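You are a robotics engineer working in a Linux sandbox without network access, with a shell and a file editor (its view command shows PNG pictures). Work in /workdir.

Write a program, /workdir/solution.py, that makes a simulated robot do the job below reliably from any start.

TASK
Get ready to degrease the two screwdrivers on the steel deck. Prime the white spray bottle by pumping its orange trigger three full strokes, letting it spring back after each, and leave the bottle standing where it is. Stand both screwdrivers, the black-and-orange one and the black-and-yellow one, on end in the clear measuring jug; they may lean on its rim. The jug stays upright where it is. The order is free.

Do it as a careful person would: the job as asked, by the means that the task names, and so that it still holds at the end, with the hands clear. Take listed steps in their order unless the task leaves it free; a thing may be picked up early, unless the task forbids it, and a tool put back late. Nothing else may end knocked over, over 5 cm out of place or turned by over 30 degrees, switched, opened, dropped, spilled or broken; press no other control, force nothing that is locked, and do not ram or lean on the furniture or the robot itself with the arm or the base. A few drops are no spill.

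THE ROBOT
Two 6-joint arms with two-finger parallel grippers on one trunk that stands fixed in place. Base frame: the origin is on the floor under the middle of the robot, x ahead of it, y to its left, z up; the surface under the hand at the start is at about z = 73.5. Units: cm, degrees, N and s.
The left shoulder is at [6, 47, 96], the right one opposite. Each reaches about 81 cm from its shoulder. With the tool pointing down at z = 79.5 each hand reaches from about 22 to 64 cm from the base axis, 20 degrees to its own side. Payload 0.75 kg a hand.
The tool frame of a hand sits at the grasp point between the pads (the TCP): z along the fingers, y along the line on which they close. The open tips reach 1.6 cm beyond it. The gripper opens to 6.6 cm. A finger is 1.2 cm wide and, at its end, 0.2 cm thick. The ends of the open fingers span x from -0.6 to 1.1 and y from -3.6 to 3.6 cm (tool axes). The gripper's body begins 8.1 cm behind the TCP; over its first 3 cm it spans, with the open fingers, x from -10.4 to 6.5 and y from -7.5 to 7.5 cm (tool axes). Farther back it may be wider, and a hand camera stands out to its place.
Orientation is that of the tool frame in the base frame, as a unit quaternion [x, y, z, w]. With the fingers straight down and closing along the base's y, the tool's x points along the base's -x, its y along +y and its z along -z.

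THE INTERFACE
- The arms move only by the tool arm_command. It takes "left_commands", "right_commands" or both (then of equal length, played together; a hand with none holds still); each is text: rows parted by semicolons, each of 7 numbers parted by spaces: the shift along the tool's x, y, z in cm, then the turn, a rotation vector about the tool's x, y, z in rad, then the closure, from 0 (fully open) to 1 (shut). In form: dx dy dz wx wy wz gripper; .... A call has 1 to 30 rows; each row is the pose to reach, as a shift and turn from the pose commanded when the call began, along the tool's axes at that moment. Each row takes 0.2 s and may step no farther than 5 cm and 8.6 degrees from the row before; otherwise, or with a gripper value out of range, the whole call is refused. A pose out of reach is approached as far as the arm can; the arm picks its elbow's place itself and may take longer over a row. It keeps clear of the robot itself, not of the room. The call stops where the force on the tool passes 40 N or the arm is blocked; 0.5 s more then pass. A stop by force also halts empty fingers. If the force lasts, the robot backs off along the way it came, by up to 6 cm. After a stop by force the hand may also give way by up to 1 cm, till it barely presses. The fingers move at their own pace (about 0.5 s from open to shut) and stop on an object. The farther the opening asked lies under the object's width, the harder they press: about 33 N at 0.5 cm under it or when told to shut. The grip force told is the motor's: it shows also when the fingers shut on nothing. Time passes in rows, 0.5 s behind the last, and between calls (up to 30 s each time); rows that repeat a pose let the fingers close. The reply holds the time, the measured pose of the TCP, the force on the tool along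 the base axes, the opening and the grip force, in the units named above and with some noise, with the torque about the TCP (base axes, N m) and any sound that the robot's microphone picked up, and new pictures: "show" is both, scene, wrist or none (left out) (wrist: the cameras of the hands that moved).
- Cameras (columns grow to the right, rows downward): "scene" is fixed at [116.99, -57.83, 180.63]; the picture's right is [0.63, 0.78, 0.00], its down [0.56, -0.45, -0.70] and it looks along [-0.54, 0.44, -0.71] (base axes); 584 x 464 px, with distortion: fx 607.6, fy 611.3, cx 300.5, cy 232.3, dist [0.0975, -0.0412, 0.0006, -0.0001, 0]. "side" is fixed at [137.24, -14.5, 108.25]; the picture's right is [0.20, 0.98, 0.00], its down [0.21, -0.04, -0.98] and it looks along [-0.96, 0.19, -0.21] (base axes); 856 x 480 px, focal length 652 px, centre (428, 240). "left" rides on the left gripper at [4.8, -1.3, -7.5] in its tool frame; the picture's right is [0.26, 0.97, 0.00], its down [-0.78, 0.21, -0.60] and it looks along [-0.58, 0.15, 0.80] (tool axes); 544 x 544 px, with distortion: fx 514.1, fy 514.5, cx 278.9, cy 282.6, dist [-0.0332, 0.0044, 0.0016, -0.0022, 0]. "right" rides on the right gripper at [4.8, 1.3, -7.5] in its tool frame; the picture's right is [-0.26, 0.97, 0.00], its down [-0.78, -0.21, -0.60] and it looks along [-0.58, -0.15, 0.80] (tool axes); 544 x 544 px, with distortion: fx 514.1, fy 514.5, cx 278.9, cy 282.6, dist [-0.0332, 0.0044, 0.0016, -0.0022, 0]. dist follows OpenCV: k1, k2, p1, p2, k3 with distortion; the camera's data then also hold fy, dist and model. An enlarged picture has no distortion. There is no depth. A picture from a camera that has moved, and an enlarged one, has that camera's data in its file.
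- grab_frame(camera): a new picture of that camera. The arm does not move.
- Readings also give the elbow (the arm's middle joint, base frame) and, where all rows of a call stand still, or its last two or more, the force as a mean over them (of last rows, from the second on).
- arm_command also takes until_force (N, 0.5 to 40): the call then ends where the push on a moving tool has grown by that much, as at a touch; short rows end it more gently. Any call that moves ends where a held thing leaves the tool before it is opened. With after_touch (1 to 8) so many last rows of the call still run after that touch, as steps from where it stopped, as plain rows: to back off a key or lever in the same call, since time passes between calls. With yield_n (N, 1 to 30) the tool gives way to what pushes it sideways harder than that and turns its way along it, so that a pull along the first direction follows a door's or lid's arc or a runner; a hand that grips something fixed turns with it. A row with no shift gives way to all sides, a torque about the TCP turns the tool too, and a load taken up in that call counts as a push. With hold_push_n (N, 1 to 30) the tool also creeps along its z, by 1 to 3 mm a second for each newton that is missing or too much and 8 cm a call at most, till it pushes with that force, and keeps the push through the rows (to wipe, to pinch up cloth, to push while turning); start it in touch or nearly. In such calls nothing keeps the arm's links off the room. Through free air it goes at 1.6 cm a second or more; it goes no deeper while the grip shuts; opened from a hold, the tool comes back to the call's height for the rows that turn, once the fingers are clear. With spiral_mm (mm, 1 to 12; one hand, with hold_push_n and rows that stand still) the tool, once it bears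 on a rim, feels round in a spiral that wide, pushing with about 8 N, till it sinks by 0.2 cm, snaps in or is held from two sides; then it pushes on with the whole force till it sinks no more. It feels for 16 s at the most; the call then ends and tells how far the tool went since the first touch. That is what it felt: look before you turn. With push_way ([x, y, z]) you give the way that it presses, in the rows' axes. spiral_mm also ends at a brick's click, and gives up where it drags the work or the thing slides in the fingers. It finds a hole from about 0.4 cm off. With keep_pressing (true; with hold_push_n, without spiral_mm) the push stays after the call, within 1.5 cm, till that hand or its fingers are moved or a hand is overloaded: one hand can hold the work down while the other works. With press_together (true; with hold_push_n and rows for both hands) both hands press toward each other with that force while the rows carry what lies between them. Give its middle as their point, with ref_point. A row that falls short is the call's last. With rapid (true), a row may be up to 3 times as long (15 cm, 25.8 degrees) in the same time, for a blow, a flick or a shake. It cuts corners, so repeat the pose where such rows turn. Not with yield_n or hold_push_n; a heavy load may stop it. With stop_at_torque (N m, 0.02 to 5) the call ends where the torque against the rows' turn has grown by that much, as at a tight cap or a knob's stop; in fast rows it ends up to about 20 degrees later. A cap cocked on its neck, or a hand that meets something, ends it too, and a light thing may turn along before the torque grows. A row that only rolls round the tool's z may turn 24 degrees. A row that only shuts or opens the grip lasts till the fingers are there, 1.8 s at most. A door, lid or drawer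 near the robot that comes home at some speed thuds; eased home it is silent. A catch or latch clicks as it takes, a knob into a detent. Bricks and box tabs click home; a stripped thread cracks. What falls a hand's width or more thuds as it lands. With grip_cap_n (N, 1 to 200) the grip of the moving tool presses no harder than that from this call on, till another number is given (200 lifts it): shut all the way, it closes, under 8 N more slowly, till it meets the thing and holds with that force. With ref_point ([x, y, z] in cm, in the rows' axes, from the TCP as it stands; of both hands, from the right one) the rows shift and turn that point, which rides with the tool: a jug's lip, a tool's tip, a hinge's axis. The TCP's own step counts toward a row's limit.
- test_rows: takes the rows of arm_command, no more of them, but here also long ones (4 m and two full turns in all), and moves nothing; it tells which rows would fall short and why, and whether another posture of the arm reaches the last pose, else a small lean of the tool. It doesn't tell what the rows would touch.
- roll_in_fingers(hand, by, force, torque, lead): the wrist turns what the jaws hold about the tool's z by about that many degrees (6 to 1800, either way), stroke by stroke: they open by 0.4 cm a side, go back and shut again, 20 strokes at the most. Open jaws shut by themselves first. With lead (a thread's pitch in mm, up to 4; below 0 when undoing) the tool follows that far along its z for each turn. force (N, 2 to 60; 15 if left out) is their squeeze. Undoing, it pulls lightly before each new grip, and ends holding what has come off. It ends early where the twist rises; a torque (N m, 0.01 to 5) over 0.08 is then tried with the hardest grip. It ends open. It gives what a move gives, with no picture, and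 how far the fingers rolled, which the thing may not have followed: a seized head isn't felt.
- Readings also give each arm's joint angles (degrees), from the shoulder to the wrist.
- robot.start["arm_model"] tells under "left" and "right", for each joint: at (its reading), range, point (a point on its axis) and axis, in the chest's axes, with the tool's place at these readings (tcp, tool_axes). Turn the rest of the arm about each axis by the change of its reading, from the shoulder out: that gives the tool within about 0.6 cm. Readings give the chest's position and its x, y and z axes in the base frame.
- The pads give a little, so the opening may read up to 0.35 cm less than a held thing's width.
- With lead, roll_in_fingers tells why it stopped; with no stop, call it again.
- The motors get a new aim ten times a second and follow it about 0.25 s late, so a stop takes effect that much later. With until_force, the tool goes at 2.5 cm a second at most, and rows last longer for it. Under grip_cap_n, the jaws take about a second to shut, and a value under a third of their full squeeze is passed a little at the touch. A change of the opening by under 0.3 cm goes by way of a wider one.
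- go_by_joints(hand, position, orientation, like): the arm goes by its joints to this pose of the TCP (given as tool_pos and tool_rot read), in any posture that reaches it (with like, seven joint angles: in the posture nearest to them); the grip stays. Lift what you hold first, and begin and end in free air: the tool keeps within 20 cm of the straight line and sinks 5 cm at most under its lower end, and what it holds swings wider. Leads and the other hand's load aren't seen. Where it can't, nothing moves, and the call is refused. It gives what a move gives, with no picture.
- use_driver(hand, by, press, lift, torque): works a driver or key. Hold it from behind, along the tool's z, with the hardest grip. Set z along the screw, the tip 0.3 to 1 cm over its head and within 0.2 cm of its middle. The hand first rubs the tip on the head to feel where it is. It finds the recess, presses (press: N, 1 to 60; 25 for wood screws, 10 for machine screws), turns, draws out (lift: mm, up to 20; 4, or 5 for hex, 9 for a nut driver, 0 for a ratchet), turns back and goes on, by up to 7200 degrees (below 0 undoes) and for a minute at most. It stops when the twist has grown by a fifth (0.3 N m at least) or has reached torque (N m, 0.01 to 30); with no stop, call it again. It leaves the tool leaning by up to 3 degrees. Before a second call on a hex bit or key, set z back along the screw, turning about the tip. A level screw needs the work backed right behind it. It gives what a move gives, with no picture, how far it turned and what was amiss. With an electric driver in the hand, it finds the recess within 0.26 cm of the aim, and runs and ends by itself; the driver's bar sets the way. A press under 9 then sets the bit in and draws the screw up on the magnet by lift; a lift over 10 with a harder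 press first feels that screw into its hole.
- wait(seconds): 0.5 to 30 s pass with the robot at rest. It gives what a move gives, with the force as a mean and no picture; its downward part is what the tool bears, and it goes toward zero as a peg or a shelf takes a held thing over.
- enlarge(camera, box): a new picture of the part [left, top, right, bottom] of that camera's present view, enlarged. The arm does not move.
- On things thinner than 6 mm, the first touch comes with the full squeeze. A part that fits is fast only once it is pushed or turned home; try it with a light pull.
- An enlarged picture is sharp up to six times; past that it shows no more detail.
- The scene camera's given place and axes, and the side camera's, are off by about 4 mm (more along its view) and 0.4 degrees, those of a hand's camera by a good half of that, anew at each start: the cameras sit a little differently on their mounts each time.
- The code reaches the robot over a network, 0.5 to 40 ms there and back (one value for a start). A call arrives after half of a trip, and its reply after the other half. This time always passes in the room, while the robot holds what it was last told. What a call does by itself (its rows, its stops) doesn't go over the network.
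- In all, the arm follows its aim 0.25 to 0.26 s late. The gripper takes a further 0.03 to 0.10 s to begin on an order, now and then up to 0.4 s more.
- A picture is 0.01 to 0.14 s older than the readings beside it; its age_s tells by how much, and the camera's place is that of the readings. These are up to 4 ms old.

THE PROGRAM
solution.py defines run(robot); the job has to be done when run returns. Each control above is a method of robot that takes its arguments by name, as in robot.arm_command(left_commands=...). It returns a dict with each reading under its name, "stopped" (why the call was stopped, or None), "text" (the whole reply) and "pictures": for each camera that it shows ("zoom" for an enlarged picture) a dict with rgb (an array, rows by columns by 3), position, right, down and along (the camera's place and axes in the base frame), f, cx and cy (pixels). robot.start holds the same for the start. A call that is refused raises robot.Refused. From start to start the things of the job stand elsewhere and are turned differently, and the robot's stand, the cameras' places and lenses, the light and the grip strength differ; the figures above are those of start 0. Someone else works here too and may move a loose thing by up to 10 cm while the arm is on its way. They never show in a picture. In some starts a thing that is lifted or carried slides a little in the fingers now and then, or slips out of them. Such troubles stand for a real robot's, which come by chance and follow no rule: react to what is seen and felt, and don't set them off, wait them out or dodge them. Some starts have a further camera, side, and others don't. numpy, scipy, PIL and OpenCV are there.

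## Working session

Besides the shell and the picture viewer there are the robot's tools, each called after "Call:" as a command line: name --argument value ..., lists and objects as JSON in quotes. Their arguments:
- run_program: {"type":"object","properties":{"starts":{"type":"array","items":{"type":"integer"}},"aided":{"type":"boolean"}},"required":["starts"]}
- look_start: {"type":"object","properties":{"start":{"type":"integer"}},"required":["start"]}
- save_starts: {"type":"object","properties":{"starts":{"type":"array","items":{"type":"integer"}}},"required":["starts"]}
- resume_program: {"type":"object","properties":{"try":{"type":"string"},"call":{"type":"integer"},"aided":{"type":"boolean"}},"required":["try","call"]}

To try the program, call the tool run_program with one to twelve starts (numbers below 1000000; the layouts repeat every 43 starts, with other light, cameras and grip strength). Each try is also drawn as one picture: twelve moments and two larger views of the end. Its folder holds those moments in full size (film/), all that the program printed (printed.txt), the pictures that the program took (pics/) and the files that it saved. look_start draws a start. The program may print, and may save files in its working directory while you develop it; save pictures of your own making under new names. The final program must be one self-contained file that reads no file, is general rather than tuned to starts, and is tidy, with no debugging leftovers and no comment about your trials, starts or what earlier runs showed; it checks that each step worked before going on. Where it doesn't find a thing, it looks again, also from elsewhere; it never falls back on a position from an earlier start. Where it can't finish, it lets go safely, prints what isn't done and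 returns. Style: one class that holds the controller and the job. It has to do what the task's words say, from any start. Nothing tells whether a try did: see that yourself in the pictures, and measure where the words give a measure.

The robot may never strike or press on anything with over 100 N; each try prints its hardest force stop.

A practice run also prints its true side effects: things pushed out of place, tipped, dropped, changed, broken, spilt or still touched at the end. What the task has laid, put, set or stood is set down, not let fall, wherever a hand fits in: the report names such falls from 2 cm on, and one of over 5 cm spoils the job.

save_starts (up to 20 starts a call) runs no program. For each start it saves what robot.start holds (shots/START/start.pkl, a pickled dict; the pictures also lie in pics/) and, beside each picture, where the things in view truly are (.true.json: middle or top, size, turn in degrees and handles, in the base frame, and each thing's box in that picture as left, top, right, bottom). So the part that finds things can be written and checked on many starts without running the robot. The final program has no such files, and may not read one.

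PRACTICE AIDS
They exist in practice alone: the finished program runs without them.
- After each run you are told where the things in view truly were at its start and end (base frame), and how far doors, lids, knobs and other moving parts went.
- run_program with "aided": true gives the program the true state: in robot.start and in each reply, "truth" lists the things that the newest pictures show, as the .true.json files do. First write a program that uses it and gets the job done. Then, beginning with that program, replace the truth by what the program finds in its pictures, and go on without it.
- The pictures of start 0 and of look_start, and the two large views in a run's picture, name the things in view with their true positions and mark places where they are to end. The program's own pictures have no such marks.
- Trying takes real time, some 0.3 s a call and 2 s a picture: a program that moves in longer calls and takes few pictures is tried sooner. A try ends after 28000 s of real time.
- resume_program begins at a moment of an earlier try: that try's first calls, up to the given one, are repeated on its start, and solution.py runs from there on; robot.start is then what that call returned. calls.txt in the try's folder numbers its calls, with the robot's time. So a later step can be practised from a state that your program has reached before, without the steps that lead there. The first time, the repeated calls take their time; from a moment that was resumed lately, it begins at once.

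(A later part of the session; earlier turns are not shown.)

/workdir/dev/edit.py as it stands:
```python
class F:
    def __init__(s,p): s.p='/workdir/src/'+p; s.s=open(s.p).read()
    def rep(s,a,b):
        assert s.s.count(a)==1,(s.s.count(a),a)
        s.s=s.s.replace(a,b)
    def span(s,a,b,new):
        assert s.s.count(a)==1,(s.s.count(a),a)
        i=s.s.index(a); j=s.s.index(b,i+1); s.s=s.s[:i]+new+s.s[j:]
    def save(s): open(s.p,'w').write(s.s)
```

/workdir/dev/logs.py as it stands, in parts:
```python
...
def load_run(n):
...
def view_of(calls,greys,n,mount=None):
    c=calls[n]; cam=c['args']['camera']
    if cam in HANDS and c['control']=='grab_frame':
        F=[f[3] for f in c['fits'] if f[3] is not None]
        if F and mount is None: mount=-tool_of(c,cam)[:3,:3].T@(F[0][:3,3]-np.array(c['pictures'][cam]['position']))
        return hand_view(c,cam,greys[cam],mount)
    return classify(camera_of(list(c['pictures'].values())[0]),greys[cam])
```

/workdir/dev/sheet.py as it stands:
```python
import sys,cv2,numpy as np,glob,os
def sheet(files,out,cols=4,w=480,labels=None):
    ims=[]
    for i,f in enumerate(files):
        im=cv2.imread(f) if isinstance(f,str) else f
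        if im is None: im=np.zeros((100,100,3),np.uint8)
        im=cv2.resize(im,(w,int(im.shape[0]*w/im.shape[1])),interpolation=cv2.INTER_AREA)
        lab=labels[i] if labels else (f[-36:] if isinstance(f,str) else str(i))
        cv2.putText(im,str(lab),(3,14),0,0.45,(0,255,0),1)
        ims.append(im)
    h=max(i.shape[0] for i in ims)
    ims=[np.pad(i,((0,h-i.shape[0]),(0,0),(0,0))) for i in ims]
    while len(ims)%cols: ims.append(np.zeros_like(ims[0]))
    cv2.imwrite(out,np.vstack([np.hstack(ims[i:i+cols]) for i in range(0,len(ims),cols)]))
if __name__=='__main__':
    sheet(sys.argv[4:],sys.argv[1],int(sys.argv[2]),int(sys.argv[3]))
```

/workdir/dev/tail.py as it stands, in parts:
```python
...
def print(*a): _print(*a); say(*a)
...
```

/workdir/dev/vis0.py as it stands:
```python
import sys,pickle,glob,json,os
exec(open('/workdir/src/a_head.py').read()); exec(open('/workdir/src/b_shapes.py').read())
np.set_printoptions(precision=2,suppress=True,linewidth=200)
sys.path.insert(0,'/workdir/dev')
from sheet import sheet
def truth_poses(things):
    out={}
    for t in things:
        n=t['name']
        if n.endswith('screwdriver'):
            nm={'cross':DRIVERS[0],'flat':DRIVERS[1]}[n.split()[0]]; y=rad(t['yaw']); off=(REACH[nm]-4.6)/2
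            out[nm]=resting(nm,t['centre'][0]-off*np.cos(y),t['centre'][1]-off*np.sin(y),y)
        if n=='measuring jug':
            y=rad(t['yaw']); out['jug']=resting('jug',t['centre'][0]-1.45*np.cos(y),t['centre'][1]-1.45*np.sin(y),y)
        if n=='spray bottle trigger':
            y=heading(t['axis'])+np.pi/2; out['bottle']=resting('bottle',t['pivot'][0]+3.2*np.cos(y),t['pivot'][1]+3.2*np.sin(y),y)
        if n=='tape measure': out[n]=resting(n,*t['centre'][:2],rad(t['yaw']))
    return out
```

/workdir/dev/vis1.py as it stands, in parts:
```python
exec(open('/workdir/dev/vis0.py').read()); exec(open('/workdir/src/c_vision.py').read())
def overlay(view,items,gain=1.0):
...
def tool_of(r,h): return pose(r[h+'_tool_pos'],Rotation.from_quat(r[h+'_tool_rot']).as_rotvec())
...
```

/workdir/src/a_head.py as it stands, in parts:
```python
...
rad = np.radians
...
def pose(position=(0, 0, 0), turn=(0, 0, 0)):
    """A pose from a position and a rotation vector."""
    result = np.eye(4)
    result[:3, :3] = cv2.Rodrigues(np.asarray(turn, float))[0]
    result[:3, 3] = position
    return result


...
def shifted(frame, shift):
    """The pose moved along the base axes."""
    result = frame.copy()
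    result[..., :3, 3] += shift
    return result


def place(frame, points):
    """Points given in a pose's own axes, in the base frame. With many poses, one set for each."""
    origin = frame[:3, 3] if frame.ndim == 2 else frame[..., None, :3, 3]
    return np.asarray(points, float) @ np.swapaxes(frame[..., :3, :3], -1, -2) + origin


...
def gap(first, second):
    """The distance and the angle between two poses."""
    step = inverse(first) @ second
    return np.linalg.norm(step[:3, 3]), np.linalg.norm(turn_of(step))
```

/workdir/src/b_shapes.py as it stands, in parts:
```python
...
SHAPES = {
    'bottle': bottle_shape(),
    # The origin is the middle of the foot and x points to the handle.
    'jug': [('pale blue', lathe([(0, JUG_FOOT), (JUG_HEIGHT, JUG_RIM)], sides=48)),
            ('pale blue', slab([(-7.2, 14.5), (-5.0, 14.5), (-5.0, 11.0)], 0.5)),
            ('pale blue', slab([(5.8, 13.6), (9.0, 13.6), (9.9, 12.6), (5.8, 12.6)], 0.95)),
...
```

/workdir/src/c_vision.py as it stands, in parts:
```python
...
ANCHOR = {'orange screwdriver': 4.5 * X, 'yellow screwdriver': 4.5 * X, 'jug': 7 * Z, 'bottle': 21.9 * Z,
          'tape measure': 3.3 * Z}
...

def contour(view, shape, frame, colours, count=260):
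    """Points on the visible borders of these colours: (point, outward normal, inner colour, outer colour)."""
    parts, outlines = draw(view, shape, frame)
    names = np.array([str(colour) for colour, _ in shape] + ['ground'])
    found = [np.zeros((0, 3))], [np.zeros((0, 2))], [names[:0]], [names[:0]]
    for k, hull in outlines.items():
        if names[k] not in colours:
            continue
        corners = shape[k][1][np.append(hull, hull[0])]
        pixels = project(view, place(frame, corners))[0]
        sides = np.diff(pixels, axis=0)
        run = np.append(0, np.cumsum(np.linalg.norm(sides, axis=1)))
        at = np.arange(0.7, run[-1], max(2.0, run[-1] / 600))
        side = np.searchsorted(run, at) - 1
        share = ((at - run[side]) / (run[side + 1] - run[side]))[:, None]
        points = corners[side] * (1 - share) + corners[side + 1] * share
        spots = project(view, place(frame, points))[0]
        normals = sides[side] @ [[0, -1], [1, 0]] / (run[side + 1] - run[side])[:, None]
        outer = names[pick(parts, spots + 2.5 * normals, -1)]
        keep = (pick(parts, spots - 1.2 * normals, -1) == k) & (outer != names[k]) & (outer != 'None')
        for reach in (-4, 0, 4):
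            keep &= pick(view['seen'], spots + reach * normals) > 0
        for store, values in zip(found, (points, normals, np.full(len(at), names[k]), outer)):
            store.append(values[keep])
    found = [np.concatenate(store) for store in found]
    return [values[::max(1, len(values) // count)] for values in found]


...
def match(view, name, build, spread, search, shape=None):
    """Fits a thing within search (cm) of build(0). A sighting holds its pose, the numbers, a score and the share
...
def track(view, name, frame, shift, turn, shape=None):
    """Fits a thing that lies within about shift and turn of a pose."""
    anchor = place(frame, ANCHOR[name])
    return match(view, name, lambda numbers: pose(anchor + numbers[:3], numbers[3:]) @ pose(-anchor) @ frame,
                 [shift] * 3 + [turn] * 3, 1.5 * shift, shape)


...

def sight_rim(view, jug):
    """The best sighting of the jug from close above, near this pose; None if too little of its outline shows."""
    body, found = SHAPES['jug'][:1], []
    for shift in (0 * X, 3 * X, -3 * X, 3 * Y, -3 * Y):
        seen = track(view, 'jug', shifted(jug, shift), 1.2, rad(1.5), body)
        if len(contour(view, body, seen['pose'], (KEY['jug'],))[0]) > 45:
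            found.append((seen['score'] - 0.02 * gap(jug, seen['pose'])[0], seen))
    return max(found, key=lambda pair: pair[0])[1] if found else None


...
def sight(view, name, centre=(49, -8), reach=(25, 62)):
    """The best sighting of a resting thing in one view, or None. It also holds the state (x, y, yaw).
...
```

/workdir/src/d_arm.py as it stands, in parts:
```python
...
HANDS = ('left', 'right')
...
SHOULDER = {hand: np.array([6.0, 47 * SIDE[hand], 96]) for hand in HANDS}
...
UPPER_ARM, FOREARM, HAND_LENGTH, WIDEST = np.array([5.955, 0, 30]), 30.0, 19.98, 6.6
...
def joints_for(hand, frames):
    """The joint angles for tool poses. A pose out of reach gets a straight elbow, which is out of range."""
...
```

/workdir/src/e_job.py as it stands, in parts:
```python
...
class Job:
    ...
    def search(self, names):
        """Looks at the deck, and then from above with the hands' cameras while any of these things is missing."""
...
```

```bash
cd /workdir && cat > dev/j2.py <<'EOF'
exec(open('/workdir/dev/logs.py').read())
C,G=load_run(sys.argv[1]); h=sys.argv[2]
aim=tool_of(C[0],h)
for n in range(1,int(sys.argv[4])+1):
    c=C[n]
    if c['control']!='arm_command' or h+'_commands' not in c['args']: continue
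    rows=np.array([[float(x) for x in r.split()] for r in c['args'][h+'_commands'].split(';')])
    frames=np.array([aim@pose(r[:3],r[3:6]) for r in rows]); aim=frames[-1]
    if c['own']['stopped']: aim=tool_of(c,h)
    if n>=int(sys.argv[3]):
        print(n,'aim',aim[:3,3],'tool',tool_of(c,h)[:3,3],gap(aim,tool_of(c,h)))
        if len(sys.argv)>5:
            for f in frames: print('   ',f[:3,3],np.degrees(joints_for(h,f)).round(0))
            print(c['text'][-600:]); print({k:v for k,v in c['own'].items() if not k.startswith(('left','right')) and k not in('text','truth')})
EOF
python3 dev/j2.py 012_start9 left 192 193 v
```

```text
192 aim [ 22.47  43.52 155.49] tool [ 23.01  39.01 154.09] (np.float64(4.749020494766598), np.float64(0.16450292506118816))
    [48.    4.18 88.39] [-46.  38.  70.   3.  47. 141.]
    [47.41  4.76 90.63] [-46.  35.  72.   3.  49. 142.]
    [46.42  5.73 93.8 ] [-46.  30.  73.   3.  52. 142.]
    [45.29  6.84 96.78] [-46.  26.  75.   3.  55. 142.]
    [44.04  8.09 99.57] [-46.  21.  77.   2.  58. 142.]
    [ 42.66   9.46 102.2 ] [-46.  17.  78.   2.  61. 142.]
    [ 41.39  10.96 104.78] [-46.  12.  80.   3.  63. 142.]
    [ 41.94  11.21 109.07] [-47.   9.  79.   5.  62. 136.]
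    [ 42.02  11.88 112.38] [-47.   5.  78.   7.  60. 131.]
    [ 41.93  12.7  115.7 ] [-47.   2.  78.  10.  59. 127.]
    [ 41.68  13.66 119.01] [-47.  -1.  78.  12.  58. 122.]
    [ 41.31  14.68 122.02] [-47.  -4.  78.  14.  57. 117.]
    [ 40.74  15.93 125.28] [-48.  -7.  78.  16.  56. 112.]
    [ 40.08  17.21 128.21] [-48. -10.  78.  18.  54. 108.]
    [ 39.28  18.62 131.08] [-48. -13.  77.  20.  53. 104.]
    [ 38.34  20.15 133.88] [-48. -16.  77.  23.  52.  99.]
    [ 37.28  21.8  136.59] [-48. -19.  77.  25.  51.  95.]
    [ 36.09  23.57 139.2 ] [-48. -22.  77.  27.  50.  90.]
    [ 34.9   25.28 141.48] [-48. -24.  77.  29.  49.  86.]
    [ 33.47  27.26 143.86] [-49. -27.  77.  31.  48.  82.]
    [ 32.08  29.16 145.92] [-49. -30.  77.  33.  47.  78.]
    [ 30.45  31.34 148.04] [-49. -32.  76.  35.  46.  73.]
    [ 28.87  33.4  149.83] [-49. -35.  76.  36.  45.  69.]
    [ 27.22  35.54 151.49] [-49. -38.  76.  38.  44.  65.]
    [ 25.31  37.97 153.16] [-49. -40.  76.  40.  43.  61.]
    [ 23.48  40.28 154.53] [-50. -43.  76.  43.  42.  57.]
    [ 21.49  42.76 155.77] [ 130.  -40.   76. -153.   96.   92.]
    [ 19.43  45.29 156.84] [ 130.  -38.   75. -153.   94.   89.]
    [ 19.54  45.66 156.6 ] [ 130.  -38.   77. -152.   94.   90.]
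    [ 22.47  43.52 155.49] [ 130.  -42.   77. -149.   94.   94.]
 reach, approached as far as the arm can: row 26 (row 26: the arm can't take that pose from this posture; short by 0.5 cm and 1.0 degrees)
right_tool_pos: [27.17, -45.07, 105.51]
right_tool_rot: [0.0, 1.0, 0.01, -0.008]
right_wrist_force: [-0.7, 0.7, -1.0]
right_ft_torque: [0.01, -0.01, -0.01]
right_opening: 6.6
right_gripper_force: 0.1
right_joint angles: [4.1, -27.3, 0.0, 117.1, 1.2, 91.0, 4.1]
right_elbow: [-2.6, -47.51, 125.49]
left joints allow a turn about the tool's z of: [130.0, -220.0]
chest position: [0.01, -0.02, 95.99]
chest axes: [[1.0, 0.0, 0.0], [0.0, 1.0, 0.0], [0.0, 0.0, 1.0]]
{'stopped': None, 'time_s': 264.2, 'chest position': [0.01, -0.02, 95.99], 'chest axes': [[1.0, 0.0, 0.0], [0.0, 1.0, 0.0], [0.0, 0.0, 1.0]], 'pictures': {}}
193 aim [ 56.26   6.18 108.86] tool [ 51.97   5.98 100.66] (np.float64(9.260575831812806), np.float64(0.17788904847459117))
    [ 25.22  41.51 154.3 ] [-50. -42.  78.  58.  42.  47.]
    [ 27.62  39.74 153.11] [-50. -39.  79.  62.  43.  47.]
    [ 30.06  37.89 151.74] [-50. -36.  80.  67.  44.  47.]
    [ 32.5   35.95 150.18] [-51. -32.  81.  72.  45.  47.]
    [ 34.61  34.18 148.68] [-51. -29.  82.  77.  46.  47.]
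    [ 36.72  32.31 147.  ] [-51. -25.  83.  82.  47.  47.]
    [ 38.65  30.43 145.27] [-51. -21.  84.  87.  49.  47.]
    [ 40.41  28.54 143.48] [-51. -18.  85.  92.  50.  47.]
    [ 42.01  26.62 141.63] [-51. -14.  86.  98.  51.  47.]
    [ 43.45  24.66 139.71] [-52. -10.  87. 103.  52.  47.]
    [ 44.81  22.51 137.54] [-52.  -6.  88. 108.  54.  48.]
    [ 45.92  20.45 135.41] [-52.  -3.  89. 113.  55.  48.]
    [ 46.92  18.19 132.99] [-52.   1.  90. 119.  56.  48.]
    [ 47.68  16.04 130.57] [-52.   5.  91. 124.  57.  48.]
    [ 48.27  13.88 128.  ] [-52.   9.  92. 129.  59.  48.]
    [ 48.92  12.01 125.5 ] [-52.  12.  92. 133.  60.  47.]
    [ 50.59  10.66 123.5 ] [-52.  18.  89. 134.  62.  44.]
    [ 52.03   9.43 120.69] [-51.  23.  86. 135.  64.  42.]
    [ 53.35   8.34 117.72] [-51.  28.  84. 137.  65.  40.]
    [ 54.48   7.45 114.76] [-51.  33.  81. 138.  67.  37.]
    [ 55.54   6.67 111.5 ] [-50.  38.  79. 139.  69.  35.]
    [ 56.06   6.31 109.62] [-50.  41.  78. 140.  70.  34.]
    [ 56.26   6.18 108.86] [-50.  42.  77. 140.  70.  33.]
    [ 56.26   6.18 108.86] [-50.  42.  77. 140.  70.  33.]
t_opening: 3.31
left_gripper_force: 22.8
left_joint angles: [52.5, 42.1, 0.0, 92.3, -143.4, 74.8, -29.1]
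left_elbow: [21.15, 27.49, 114.27]
right_tool_pos: [27.17, -45.07, 105.51]
right_tool_rot: [0.0, 1.0, 0.01, -0.007]
right_wrist_force: [0.0, 0.2, -0.1]
right_ft_torque: [-0.01, -0.02, 0.01]
right_opening: 6.6
right_gripper_force: 0.1
right_joint angles: [4.1, -27.3, 0.0, 117.1, 1.2, 91.0, 4.1]
right_elbow: [-2.6, -47.51, 125.49]
left joints allow a turn about the tool's z of: [140.0, -200.0]
chest position: [0.01, -0.02, 95.99]
chest axes: [[1.0, 0.0, 0.0], [0.0, 1.0, 0.0], [0.0, 0.0, 1.0]]
{'stopped': None, 'time_s': 270.0, 'chest position': [0.01, -0.02, 95.99], 'chest axes': [[1.0, 0.0, 0.0], [0.0, 1.0, 0.0], [0.0, 0.0, 1.0]], 'pictures': {}}
```

```bash
cd /workdir && cat > dev/t_short.py <<'EOF'
exec(open('/workdir/dev/logs.py').read())
import re
for d in sorted(glob.glob('/workdir/runs/%s*'%sys.argv[1])):
    L=pickle.load(open(d+'/log.pkl','rb')); C=[e for e in L if e[0]=='call']
    aim={h:tool_of(C[0][3],h) for h in HANDS}; worst=(0,0); top=0; rmin=99; wa=0
    for _,ctl,args,r,n in C[1:]:
        if ctl!='arm_command': continue
        h='left' if 'left_commands' in args else 'right'
        rows=np.array([[float(x) for x in q.split()] for q in args[h+'_commands'].split(';')])
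        fr=np.array([aim[h]@pose(q[:3],q[3:6]) for q in rows]); aim[h]=fr[-1]
        if r['stopped']: aim[h]=tool_of(r,h)
        top=max(top,fr[:,2,3].max()); w=fr[:,:3,3]-HAND_LENGTH*fr[:,:3,2]-SHOULDER[h]; rmin=min(rmin,np.hypot(w[:,0],w[:,1]).min())
        g=gap(aim[h],tool_of(r,h)); worst=max(worst,(round(g[0],2),n)); wa=max(wa,g[1])
        extra=[l for l in r['text'].split('\n') if not re.match(r'(left|right|chest|time_s|heard|truth)',l)]
        if extra: print('   ',n,len(rows),extra[0][:330], np.degrees(joints_for(h,aim[h])).round())
    print(d[-12:],'worst gap',worst,'angle %.1f'%np.degrees(wa),'top %.0f rmin %.0f'%(top,rmin))
EOF
python3 dev/t_short.py 01[12]
```

```text
s/011_start0 worst gap (np.float64(2.68), 139) angle 3.2 top 113 rmin 21
    76 13 stopped in row 11 (right hand): the held thing left the tool; the commanded pose is now the measured one [ 11.  23. 103. -10.  49.  63.]
    98 13 stopped in row 13 (right hand): the held thing left the tool; the commanded pose is now the measured one [ 17.  20. 111. -33.  49.  81.]
/011_start16 worst gap (np.float64(2.42), 45) angle 3.0 top 119 rmin 21
s/011_start2 worst gap (np.float64(2.58), 56) angle 3.3 top 119 rmin 21
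s/011_start5 worst gap (np.float64(3.8), 192) angle 3.9 top 130 rmin 21
s/012_start1 worst gap (np.float64(2.71), 32) angle 3.4 top 119 rmin 21
/012_start10 worst gap (np.float64(5.3), 140) angle 4.4 top 131 rmin 21
/012_start11 worst gap (np.float64(2.48), 81) angle 3.3 top 119 rmin 21
/012_start13 worst gap (np.float64(3.55), 155) angle 4.1 top 119 rmin 21
/012_start14 worst gap (np.float64(3.28), 158) angle 3.6 top 130 rmin 21
/012_start15 worst gap (np.float64(2.47), 53) angle 3.0 top 128 rmin 21
s/012_start3 worst gap (np.float64(2.99), 76) angle 3.1 top 129 rmin 21
s/012_start4 worst gap (np.float64(2.45), 52) angle 3.1 top 118 rmin 21
s/012_start5 worst gap (np.float64(4.82), 160) angle 4.4 top 130 rmin 21
s/012_start7 worst gap (np.float64(1.97), 31) angle 2.9 top 119 rmin 21
s/012_start8 worst gap (np.float64(2.65), 144) angle 3.3 top 128 rmin 21
    210 11 stops so far: 1, the hardest at 47 N [-52.  33. 109.  24.  50.  24.]
    211 10 stops so far: 1, the hardest at 47 N [-50.  28. 101.  19.  55.  29.]
    213 8 stops so far: 1, the hardest at 47 N [-39.  19. 112.  27.  56.  31.]
    214 12 stops so far: 1, the hardest at 47 N [-39.  30. 112.  32.  45.  23.]
    215 5 stops so far: 1, the hardest at 47 N [-39.  31. 113.  32.  47.  23.]
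    216 6 stops so far: 1, the hardest at 47 N [-39.  32. 112.  33.  44.  22.]
    217 6 stops so far: 1, the hardest at 47 N [-39.  33. 113.  34.  45.  21.]
    218 2 stops so far: 1, the hardest at 47 N [-39.  32. 113.  33.  45.  21.]
    220 3 stops so far: 1, the hardest at 47 N [-39.  32. 113.  33.  45.  21.]
    221 12 stops so far: 1, the hardest at 47 N [-43.  22. 109.  27.  56.  27.]
    222 17 stops so far: 1, the hardest at 47 N [ -4. -28. 117.  -1.  92.  -5.]
    223 3 stops so far: 1, the hardest at 47 N [ -4. -28. 117.  -1.  92.  -5.]
    230 5 stops so far: 1, the hardest at 47 N [  6. -28. 117.  -0.  91.   6.]
    232 11 stops so far: 1, the hardest at 47 N [ 48.  -9. 100.  -0.  89.  48.]
    234 9 stops so far: 1, the hardest at 47 N [62. 17. 67. -0. 96. 46.]
    236 18 stops so far: 1, the hardest at 47 N [ 15.  12.  73.  -0.  94. -75.]
    238 17 stops so far: 1, the hardest at 47 N [  5. -28. 117.  -0.  91.   6.]
    251 17 stops so far: 1, the hardest at 47 N [ -5.  10. 119. -17.  51.  95.]
    258 10 stops so far: 1, the hardest at 47 N [-17.  18. 121. -15.  38.  83.]
    260 11 stops so far: 1, the hardest at 47 N [-21.  27. 119. -19.  32.  84.]
    261 4 stops so far: 1, the hardest at 47 N [-19.  27. 120. -18.  33.  83.]
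    262 4 stops so far: 1, the hardest at 47 N [-21.  26. 120. -18.  32.  83.]
    263 3 stops so far: 1, the hardest at 47 N [-21.  26. 120. -18.  32.  83.]
    264 13 stops so far: 1, the hardest at 47 N [-21.  13. 117. -13.  46.  76.]
    270 24 stops so far: 1, the hardest at 47 N [-62.  17.  63.  87.  77.  97.]
    271 8 stops so far: 1, the hardest at 47 N [-58.  37.  66.  92.  72.  74.]
    279 5 stops so far: 1, the hardest at 47 N [-60.  35.  65.  91.  75.  75.]
    282 11 stops so far: 1, the hardest at 47 N [-59.  45.  72.  97.  76.  58.]
    285 11 stops so far: 1, the hardest at 47 N [-61.  51.  75. 100.  79.  47.]
    286 6 stops so far: 1, the hardest at 47 N [-61.  52.  74. 100.  79.  46.]
    287 5 stops so far: 1, the hardest at 47 N [-61.  53.  75. 100.  79.  46.]
    288 5 stops so far: 1, the hardest at 47 N [-61.  54.  74. 100.  79.  46.]
    289 2 stops so far: 1, the hardest at 47 N [-61.  53.  74. 100.  79.  46.]
    291 3 stops so far: 1, the hardest at 47 N [-61.  53.  74. 100.  79.  46.]
    292 13 stops so far: 1, the hardest at 47 N [-69.  45.  80.  95.  86.  47.]
    293 30 stops so far: 1, the hardest at 47 N [ -5. -28. 117.  -0.  92.  -6.]
    294 3 stops so far: 1, the hardest at 47 N [ -5. -28. 117.  -0.  92.  -6.]
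s/012_start9 worst gap (np.float64(11.25), 201) angle 12.0 top 161 rmin 0
```

```bash
cd /workdir && cat > dev/t_short2.py <<'EOF'
import glob,pickle,re,sys
for d in sorted(glob.glob('/workdir/runs/%s*'%sys.argv[1])):
    try: L=pickle.load(open(d+'/log.pkl','rb'))
    except Exception: continue
    for e in L:
        if e[0]=='call' and e[1]=='arm_command':
            t=e[3]['text']
            for l in t.split('\n'):
                if re.search('reach|short|clear',l): print(d[-12:],e[4] if len(e)>4 else '',l[:400])
EOF
python3 dev/t_short2.py 0 | head -40
```

```text
s/012_start9 192 left hand out of reach, approached as far as the arm can: row 26 (row 26: the arm can't take that pose from this posture; short by 0.5 cm and 1.0 degrees)
```

```bash
cd /workdir && for s in 1 4 5 8 14; do echo "== $s"; cat runs/012_start$s/printed.txt | cut -c1-120; grep -n -B9 "lost from sight" runs/012_start$s/trace.txt | grep -E "truth (flat|cross)|sight (orange|yellow)|track|grab" | cut -c1-170; done
```

```text
== 1
#53 pick orange right m 32.4 way -1 tilt 15 roll 0 g -2.0 o 6.6
Trouble: the orange screwdriver was lost from sight.
  (at #63 in stand)
#71 pick orange right m 32.4 way -1 tilt 15 roll 0 g -2.0 o 6.6
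#127 searched ['orange'] missing set()
#133 pick yellow right m 31.6 way -1 tilt 15 roll 0 g -2.0 o 6.6
Done.
146-#61 grab_frame right
147-    sight orange screwdriver score 0.90 shown 1.00 [ 47.49 -41.94  75.2 ] yaw -78 [-0.19  1.52 -0.03] 
150-#63 grab_frame right
151-      truth cross screwdriver [54.4, -46.8, 75.0] -75.0 22 [72.9, 77.1] [[53.0, -41.3, 75.0]]
152-    track orange screwdriver score 0.00 shown 1.00 [ 47.49 -41.94  75.2 ] yaw -78 [0. 0. 0.] [0. 0. 0.]
== 4
#61 pick orange right m 32.1 way -1 tilt 15 roll 0 g -2.0 o 6.6
Trouble: the orange screwdriver was lost from sight.
  (at #71 in stand)
#79 pick orange right m 29.0 way -1 tilt -15 roll -9 g -1.5 o 6.6
#132 pick yellow right m 29.5 way 1 tilt 0 roll 0 g -1.8 o 6.6
Done.
159-#69 grab_frame right
160-    sight orange screwdriver score 0.90 shown 1.00 [ 48.64 -41.36  74.83] yaw -88 [-0.36  0.52  0.02] 
163-#71 grab_frame right
164-      truth cross screwdriver [54.5, -39.2, 75.0] -86.0 22 [72.9, 77.1] [[54.1, -33.6, 75.0]]
165-    track orange screwdriver score 0.00 shown 1.00 [ 48.64 -41.36  74.83] yaw -88 [0. 0. 0.] [0. 0. 0.]
== 5
#57 pick orange right m 29.5 way 1 tilt 0 roll 0 g -1.8 o 6.6
Trouble: the orange screwdriver was lost from sight.
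  (at #68 in stand)
#76 pick orange right m 29.4 way 1 tilt 0 roll -10 g -1.8 o 6.6
#132 pick yellow left m 29.9 way -1 tilt 15 roll 0 g -2.0 o 6.6
Done.
149-    sight yellow screwdriver score 0.81 shown 1.00 [37.02  1.21 75.02] yaw -115 [-1.    0.33  0.09] 
151-#65 grab_frame right
152-    sight orange screwdriver score 0.89 shown 1.00 [ 57.3  -27.19  74.77] yaw -177 [ 0.25 -0.1   0.01] 
155-#68 grab_frame right
156-      truth cross screwdriver [46.9, -24.0, 75.0] -172.0 22 [72.9, 77.1] [[52.5, -23.2, 75.0]]
157-    track orange screwdriver score 0.00 shown 0.50 [ 57.3  -27.19  74.77] yaw -177 [0. 0. 0.] [0. 0. 0.]
== 8
#10 searched ['bottle', 'jug', 'orange', 'yellow', 'tape m'] missing set()
#60 pick orange right m 32.2 way -1 tilt 15 roll 0 g -2.0 o 6.6
Trouble: the orange screwdriver was lost from sight.
  (at #70 in stand)
#78 pick orange right m 31.8 way -1 tilt 27 roll 0 g -2.2 o 6.6
#132 pick yellow right m 31.2 way -1 tilt 0 roll 0 g -1.8 o 6.6
Done.
159-#68 grab_frame right
161-    sight orange screwdriver score 0.87 shown 1.00 [ 35.66 -36.06  74.68] yaw 71 [0.78 0.03 0.09] 
162-    sight yellow screwdriver score 0.78 shown 1.00 [35.78 -2.09 74.75] yaw -72 [ 0.21 -1.94 -0.1 ] 
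164-#70 grab_frame right
165-      truth cross screwdriver [35.4, -38.5, 75.0] 70.0 0 [73.5, 76.6] [[33.5, -43.9, 75.0]]
167-    track orange screwdriver score 0.21 shown 1.00 [ 35.71 -36.19  74.36] yaw 72 [-0.   -0.1  -0.31] [ 0.2  -0.02  0.76]
== 14
#57 pick orange right m 32.3 way -1 tilt 15 roll -9 g -2.2 o 6.6
#114 pick yellow left m 30.2 way -1 tilt 15 roll 0 g -2.0 o 6.6
Trouble: the yellow screwdriver was lost from sight.
  (at #123 in stand)
#130 pick yellow left m 30.2 way -1 tilt 15 roll 0 g -2.0 o 6.6
Done.
285-#121 grab_frame left
287-    sight yellow screwdriver score 0.92 shown 1.00 [37.62  6.22 75.25] yaw -85 [-0.16  1.1   0.02] 
289-#123 grab_frame left
290-      truth flat screwdriver [33.3, -3.5, 75.0] -85.0 0 [73.5, 76.6] [[32.8, 2.5, 75.0]]
291-    track yellow screwdriver score 0.00 shown 1.00 [37.62  6.22 75.25] yaw -85 [0. 0. 0.] [0. 0. 0.]
```

```bash
cd /workdir && cp -r src bak/src_run012 && grep -n READING_SIGN src/*.py; python3 - <<'EOF'
exec(open('/workdir/dev/edit.py').read())
f=F('c_vision.py')
f.rep('''def contour(view, shape, frame, colours, count=260):''','''def uncovered(view):
    """The view without what may stand before the jug or in it: the arms and the screwdrivers."""
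    maps = view['maps']
    cover = (np.maximum.reduce([maps['dark'], maps['orange'], maps['yellow']]) > 0.5) & (maps['pale blue'] < 0.5)
    return dict(view, seen=view['seen'] & (cv2.dilate(cover.astype(np.uint8), np.ones((3, 3))) == 0))


def contour(view, shape, frame, colours, count=260):''')
f.rep('''    """Fits a thing that lies within about shift and turn of a pose."""
    anchor = place(frame, ANCHOR[name])
    return match(view, name, lambda numbers: pose(anchor + numbers[:3], numbers[3:]) @ pose(-anchor) @ frame,
                 [shift] * 3 + [turn] * 3, 1.5 * shift, shape)
''','''    """Fits a thing that lies within about shift and turn of a pose. With no turn, it only slides on the deck."""
    anchor = place(frame, ANCHOR[name])
    spread = [shift] * 3 + [turn] * 3 if turn else [shift] * 2 + [1e-6] * 4
    return match(view, name, lambda numbers: pose(anchor + numbers[:3], numbers[3:]) @ pose(-anchor) @ frame,
                 spread, 1.5 * shift, shape)
''')
f.rep('''def sight_rim(view, jug):
    """The best sighting of the jug from close above, near this pose; None if too little of its outline shows."""
    body, found = SHAPES['jug'][:1], []
    for shift in (0 * X, 3 * X, -3 * X, 3 * Y, -3 * Y):
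        seen = track(view, 'jug', shifted(jug, shift), 1.2, rad(1.5), body)
''','''def sight_rim(view, jug, turn):
    """The best sighting of the partly hidden jug near this pose; None if too little of its outline shows."""
    view, body, found = uncovered(view), SHAPES['jug'][:1], []
    for shift in (0 * X, 3 * X, -3 * X, 3 * Y, -3 * Y):
        seen = track(view, 'jug', shifted(jug, shift), 1.2, turn, body)
''')
f.save()
EOF
cat > dev/t_hover.py <<'EOF'
exec(open('/workdir/dev/logs.py').read())
for d in sorted(glob.glob('/workdir/runs/%s*'%sys.argv[1])):
    r=d.split('/')[-1]; C,G=load_run(r); jug=None
    for n in sorted(C):
        c=C[n]
        if c['control']!='enlarge': continue
        fj=[f for f in c['fits'] if f[0]=='sight' and f[1]=='jug']
        hover=C[n-1]['control']=='grab_frame' and any(f[0]=='sight_rim' for f in C[n-1]['fits'])
        if not hover:
            if fj and fj[0][2] and fj[0][2]['score']>0.6 and (jug is None or gap(jug,fj[0][2]['pose'])[0]>0.8): jug=fj[0][2]['pose']
            continue
        v=view_of(C,G,n); s=sight_rim(v,jug,0)
        old=fj[0][2] if fj and fj[0][2] else None
        fmt=lambda s,j=jug: 'none' if not s else '%.2f/%.2f d%.1f'%(s['score'],s['shown'],gap(j,s['pose'])[0])
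        wrong=[(shifted(jug,sh),sight_rim(v,shifted(jug,sh),0)) for sh in (4*X,-4*Y,7*Y,-8*X)]
        bad=[fmt(s,j) for j,s in wrong if s and s['score']>0.45 and gap(j,s['pose'])[0]<1.5]
        hv=view_of(C,G,n-1); fr=[f for f in C[n-1]['fits'] if f[0]=='sight_rim'][0][2]
        print(r[3:],n,'old',fmt(old),'new',fmt(s),'| hand old',fmt(fr),'FALSE' if bad else '',*bad,flush=True)
EOF
python3 dev/t_hover.py 012
```

```text
src/d_arm.py:6:READING_SIGN = {'left': np.array([-1, 1, 1, -1, 1, -1]), 'right': np.ones(6)}
_start1 100 old 0.77/1.00 d0.3 new 0.80/1.00 d0.3 | hand old 0.79/0.52 d1.4 
_start1 104 old 0.80/1.00 d0.3 new 0.80/1.00 d0.3 | hand old 0.90/0.54 d1.8 
_start1 107 old 0.68/1.00 d0.3 new 0.79/0.91 d0.3 | hand old 0.94/0.51 d1.9 
_start1 158 old 0.75/1.00 d0.3 new 0.80/0.75 d0.3 | hand old 0.51/0.58 d1.5 
_start1 161 old 0.73/1.00 d0.3 new 0.78/0.75 d0.3 | hand old 0.52/0.64 d1.7 
_start1 164 old 0.66/1.00 d0.3 new 0.83/0.70 d0.3 | hand old 0.50/0.36 d1.6 
_start10 87 old 0.83/1.00 d0.1 new 0.84/1.00 d0.1 | hand old 0.69/0.78 d1.3 
_start10 90 old 0.74/1.00 d0.1 new 0.87/0.93 d0.1 | hand old 0.24/0.66 d1.7 
_start10 138 old 0.78/1.00 d0.1 new 0.83/0.75 d0.1 | hand old 0.54/0.08 d0.9 
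_start10 142 old 0.76/1.00 d0.1 new 0.81/0.75 d0.1 | hand old 0.56/0.10 d1.7 
_start10 145 old 0.71/1.00 d0.2 new 0.80/0.73 d0.2 | hand old 0.67/0.38 d1.2 
_start11 90 old 0.80/1.00 d0.1 new 0.80/1.00 d0.1 | hand old 0.89/0.80 d0.6 
_start11 93 old 0.68/1.00 d0.2 new 0.80/1.00 d0.2 | hand old 0.21/0.42 d4.6 
_start11 141 old 0.71/1.00 d0.2 new 0.80/0.90 d0.2 | hand old 0.10/0.00 d2.5 
_start11 144 old 0.59/1.00 d0.2 new 0.81/0.84 d0.3 | hand old 0.33/0.15 d2.5 
_start13 93 old 0.78/1.00 d0.2 new 0.80/1.00 d0.2 | hand old 0.77/0.90 d1.4 
_start13 96 old 0.79/1.00 d0.2 new 0.80/1.00 d0.2 | hand old 0.82/0.79 d1.8 
_start13 99 old 0.70/1.00 d0.2 new 0.82/0.93 d0.2 | hand old 0.12/0.85 d1.4 
_start13 147 old 0.69/1.00 d0.2 new 0.78/0.88 d0.2 | hand old 0.63/0.10 d2.3 
_start13 150 old 0.64/1.00 d0.3 new 0.80/0.88 d0.2 | hand old 0.69/0.10 d0.8 
_start14 86 old 0.85/1.00 d0.1 new 0.86/1.00 d0.1 | hand old 0.63/0.41 d1.7 
_start14 90 old 0.84/1.00 d0.1 new 0.87/1.00 d0.1 | hand old 0.63/0.73 d1.8 
_start14 93 old 0.79/1.00 d0.1 new 0.85/0.98 d0.1 | hand old 0.78/0.40 d1.7 
_start14 156 old 0.80/1.00 d0.1 new 0.84/0.68 d0.1 | hand old 0.61/0.32 d1.1 
_start14 160 old 0.75/1.00 d0.1 new 0.84/0.68 d0.1 | hand old 0.38/0.68 d1.7 
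_start15 97 old 0.89/1.00 d0.1 new 0.91/0.97 d0.1 | hand old 0.87/0.84 d1.0 
_start15 100 old 0.82/1.00 d0.1 new 0.89/0.95 d0.1 | hand old 0.59/0.82 d3.6 
_start15 147 old 0.80/1.00 d0.1 new 0.90/0.88 d0.1 | hand old 0.78/0.19 d1.0 
_start15 150 old 0.76/1.00 d0.1 new 0.91/0.85 d0.1 | hand old 0.75/0.50 d0.8 
_start3 92 old 0.81/1.00 d0.2 new 0.82/0.98 d0.2 | hand old none 
_start3 96 old 0.67/1.00 d0.2 new 0.80/0.89 d0.3 | hand old none 
_start3 144 old 0.19/1.00 d4.0 new 0.81/0.08 d0.3 | hand old 0.66/0.17 d1.1 
_start3 231 old 0.25/1.00 d3.7 new 0.84/0.31 d0.3 | hand old 0.63/0.17 d1.1 
_start3 322 old 0.24/1.00 d3.8 new 0.81/0.31 d0.3 | hand old 0.68/0.20 d1.1 
_start3 325 old 0.21/1.00 d4.0 new 0.81/0.19 d0.3 | hand old 0.67/0.14 d1.1 
_start4 107 old 0.85/1.00 d0.1 new 0.85/1.00 d0.1 | hand old none 
_start4 110 old 0.77/1.00 d0.1 new 0.88/0.95 d0.2 | hand old none 
_start4 158 old 0.74/1.00 d0.2 new 0.86/0.82 d0.2 | hand old none 
_start4 161 old 0.73/1.00 d0.2 new 0.86/0.77 d0.2 | hand old none 
_start5 104 old 0.87/1.00 d0.1 new 0.90/1.00 d0.1 | hand old none 
_start5 107 old 0.88/1.00 d0.1 new 0.89/1.00 d0.1 | hand old none 
_start5 110 old 0.81/1.00 d0.1 new 0.87/0.97 d0.1 | hand old none 
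_start5 157 old 0.80/1.00 d0.8 new 0.84/0.75 d0.8 | hand old 0.31/0.19 d4.4 
_start5 162 old 0.81/1.00 d0.7 new 0.86/0.75 d0.7 | hand old 0.54/0.55 d1.7 
_start5 167 old 0.78/1.00 d0.8 new 0.88/0.75 d0.8 | hand old 0.16/0.66 d1.9 
_start7 89 old 0.82/1.00 d0.3 new 0.83/1.00 d0.3 | hand old 0.79/0.80 d1.4 
_start7 92 old 0.72/1.00 d0.3 new 0.82/0.99 d0.3 | hand old 0.76/0.53 d1.7 
_start7 139 old 0.70/1.00 d0.3 new 0.80/0.90 d0.3 | hand old 0.85/0.77 d1.9 
_start7 142 old 0.69/1.00 d0.2 new 0.80/0.90 d0.3 | hand old 0.86/0.65 d2.1 
_start7 145 old 0.69/1.00 d0.3 new 0.76/0.90 d0.3 | hand old 0.88/0.60 d1.6 
_start8 106 old 0.79/1.00 d0.1 new 0.80/1.00 d0.1 | hand old 0.79/0.67 d0.5 
_start8 109 old 0.72/1.00 d0.1 new 0.81/0.90 d0.1 | hand old 0.25/0.68 d1.4 
_start8 157 old 0.70/1.00 d0.1 new 0.79/0.76 d0.1 | hand old 0.88/0.00 d0.9 
_start8 160 old 0.69/1.00 d0.1 new 0.81/0.74 d0.1 | hand old 0.65/0.33 d3.8 
_start9 96 old 0.78/1.00 d0.2 new 0.78/1.00 d0.2 | hand old 0.72/1.00 d2.0 
_start9 100 old 0.79/1.00 d0.2 new 0.78/1.00 d0.2 | hand old 0.86/0.91 d2.8 
_start9 103 old 0.75/1.00 d0.2 new 0.78/1.00 d0.2 | hand old 0.91/0.40 d2.2 
_start9 200 old 0.74/1.00 d0.2 new 0.79/0.89 d0.2 | hand old none 
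_start9 206 old 0.67/1.00 d4.5 new 0.30/0.99 d1.7 | hand old 0.08/0.07 d4.4 
_start9 278 old 0.72/1.00 d0.1 new 0.81/0.66 d0.2 | hand old 0.94/0.00 d0.9 
_start9 281 old 0.73/1.00 d0.2 new 0.81/0.65 d0.2 | hand old 0.91/0.19 d1.2 
_start9 284 old 0.69/1.00 d0.2 new 0.81/0.64 d0.2 | hand old 0.17/0.50 d3.2 
```

```bash
cd /workdir && cat > dev/t_jug2.py <<'EOF'
exec(open('/workdir/dev/logs.py').read())
rows=[]
for d in sorted(glob.glob('/workdir/runs/%s*'%sys.argv[1])):
    r=d.split('/')[-1]; C,G=load_run(r); true=None; k=0
    for n in sorted(C):
        c=C[n]
        for t in c['own'].get('truth') or []:
            if t['name']=='measuring jug': true=np.array(t['centre'][:2])-1.45*np.array([np.cos(rad(t['yaw'])),np.sin(rad(t['yaw']))])
        if c['control']!='grab_frame' or true is None: continue
        cam=c['args']['camera']
        if cam=='scene':
            k+=1
            if k%2: continue
        elif not any(f[0]=='sight' for f in c['fits']): continue
        v=view_of(C,G,n); a=sight(v,'jug'); b=sight(uncovered(v),'jug')
        f=lambda s:(s['score'],s['shown'],np.linalg.norm(s['state'][:2]-true)) if s else (0,0,99)
        rows.append((r,n,cam,*f(a),*f(b)))
pickle.dump(rows,open('/tmp/jug2.pkl','wb'))
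for kind in ('scene','hand'):
    R=[x for x in rows if (x[2]=='scene')==(kind=='scene')]; A=np.array([x[3:] for x in R])
    print(kind,len(R))
    for th in (0.55,0.68):
        for o,nm in ((0,'old'),(3,'new')):
            for sh in (0.8,0.6,0.4):
                ok=(A[:,o]>th)&(A[:,o+1]>sh); lim=1.5 if kind=='scene' else 5
                print('  ',th,nm,sh,'true',(ok&(A[:,o+2]<lim)).sum(),'false',(ok&(A[:,o+2]>=lim)).sum())
    for x in R:
        if x[6]>0.55 and x[8]>(1.5 if kind=='scene' else 5): print(x[:3],np.array(x[3:]))
EOF
python3 dev/t_jug2.py 012
```

```text
scene 118
   0.55 old 0.8 true 112 false 0
   0.55 old 0.6 true 112 false 0
   0.55 old 0.4 true 112 false 0
   0.55 new 0.8 true 79 false 0
   0.55 new 0.6 true 111 false 0
   0.55 new 0.4 true 112 false 0
   0.68 old 0.8 true 95 false 0
   0.68 old 0.6 true 95 false 0
   0.68 old 0.4 true 95 false 0
   0.68 new 0.8 true 79 false 0
   0.68 new 0.6 true 111 false 0
   0.68 new 0.4 true 112 false 0
hand 89
   0.55 old 0.8 true 14 false 0
   0.55 old 0.6 true 15 false 0
   0.55 old 0.4 true 16 false 0
   0.55 new 0.8 true 8 false 0
   0.55 new 0.6 true 13 false 0
   0.55 new 0.4 true 15 false 0
   0.68 old 0.8 true 7 false 0
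   0.68 old 0.6 true 8 false 0
   0.68 old 0.4 true 9 false 0
   0.68 new 0.8 true 7 false 0
   0.68 new 0.6 true 8 false 0
   0.68 new 0.4 true 9 false 0
```

```bash
cd /workdir && diff bak/src_run012/c_vision.py src/c_vision.py; diff -q bak/src_run012 src; sed -n 255,280p src/e_job.py
```

```text
91a92,98
> def uncovered(view):
>     """The view without what may stand before the jug or in it: the arms and the screwdrivers."""
>     maps = view['maps']
>     cover = (np.maximum.reduce([maps['dark'], maps['orange'], maps['yellow']]) > 0.5) & (maps['pale blue'] < 0.5)
>     return dict(view, seen=view['seen'] & (cv2.dilate(cover.astype(np.uint8), np.ones((3, 3))) == 0))
> 
> 
206c213
<     """Fits a thing that lies within about shift and turn of a pose."""
---
>     """Fits a thing that lies within about shift and turn of a pose. With no turn, it only slides on the deck."""
207a215
>     spread = [shift] * 3 + [turn] * 3 if turn else [shift] * 2 + [1e-6] * 4
209c217
<                  [shift] * 3 + [turn] * 3, 1.5 * shift, shape)
---
>                  spread, 1.5 * shift, shape)
290,292c298,300
< def sight_rim(view, jug):
<     """The best sighting of the jug from close above, near this pose; None if too little of its outline shows."""
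<     body, found = SHAPES['jug'][:1], []
---
> def sight_rim(view, jug, turn):
>     """The best sighting of the partly hidden jug near this pose; None if too little of its outline shows."""
>     view, body, found = uncovered(view), SHAPES['jug'][:1], []
294c302
<         seen = track(view, 'jug', shifted(jug, shift), 1.2, rad(1.5), body)
---
>         seen = track(view, 'jug', shifted(jug, shift), 1.2, turn, body)
Files bak/src_run012/c_vision.py and src/c_vision.py differ
        close = self.unaccounted() and self.scene_view(self.things['jug'][:3, 3] + JUG_HEIGHT * Z, 14)
        for name in self.unaccounted() if close else []:
            seen = sight_standing(close, name, self.things['jug'])
            if seen['score'] > LIKELY:
                self.note(name, seen['pose'])

    def look_from(self, hand, target=None):
        """Notes the things that a hand's camera sees, and gives their sightings in that arm's own terms.

        It overrules the scene camera about its target, and about things that the scene camera doesn't see now.
        """
        view = self.hand_view(hand)
        sightings = {name: sight(view, name) for name in self.loose_things()}
        sightings = {name: seen for name, seen in sightings.items()
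                     if seen and seen['score'] > SURE and seen['shown'] > (0.4 if name == target else 0.6)}
        frames = {name: resting(name, *seen['state']) for name, seen in sightings.items()}
        ranges = {name: gap(frame, self.tool(hand))[0] for name, frame in frames.items()}
        anchors = self.anchors - self.missing
        agreed = [name for name in sorted(ranges, key=ranges.get)
                  if name in anchors and not moved(name, self.things[name], frames[name], 3 + 0.06 * ranges[name])]
        if agreed:
            self.bias[hand] = self.things[agreed[0]][:3, 3] - frames[agreed[0]][:3, 3]
        for name, seen in sightings.items():
            if name not in agreed and (name == target or name not in anchors & self.in_view):
                self.note(name, shifted(frames[name], self.bias[hand]), seen)
                if name != target and name in anchors:
```

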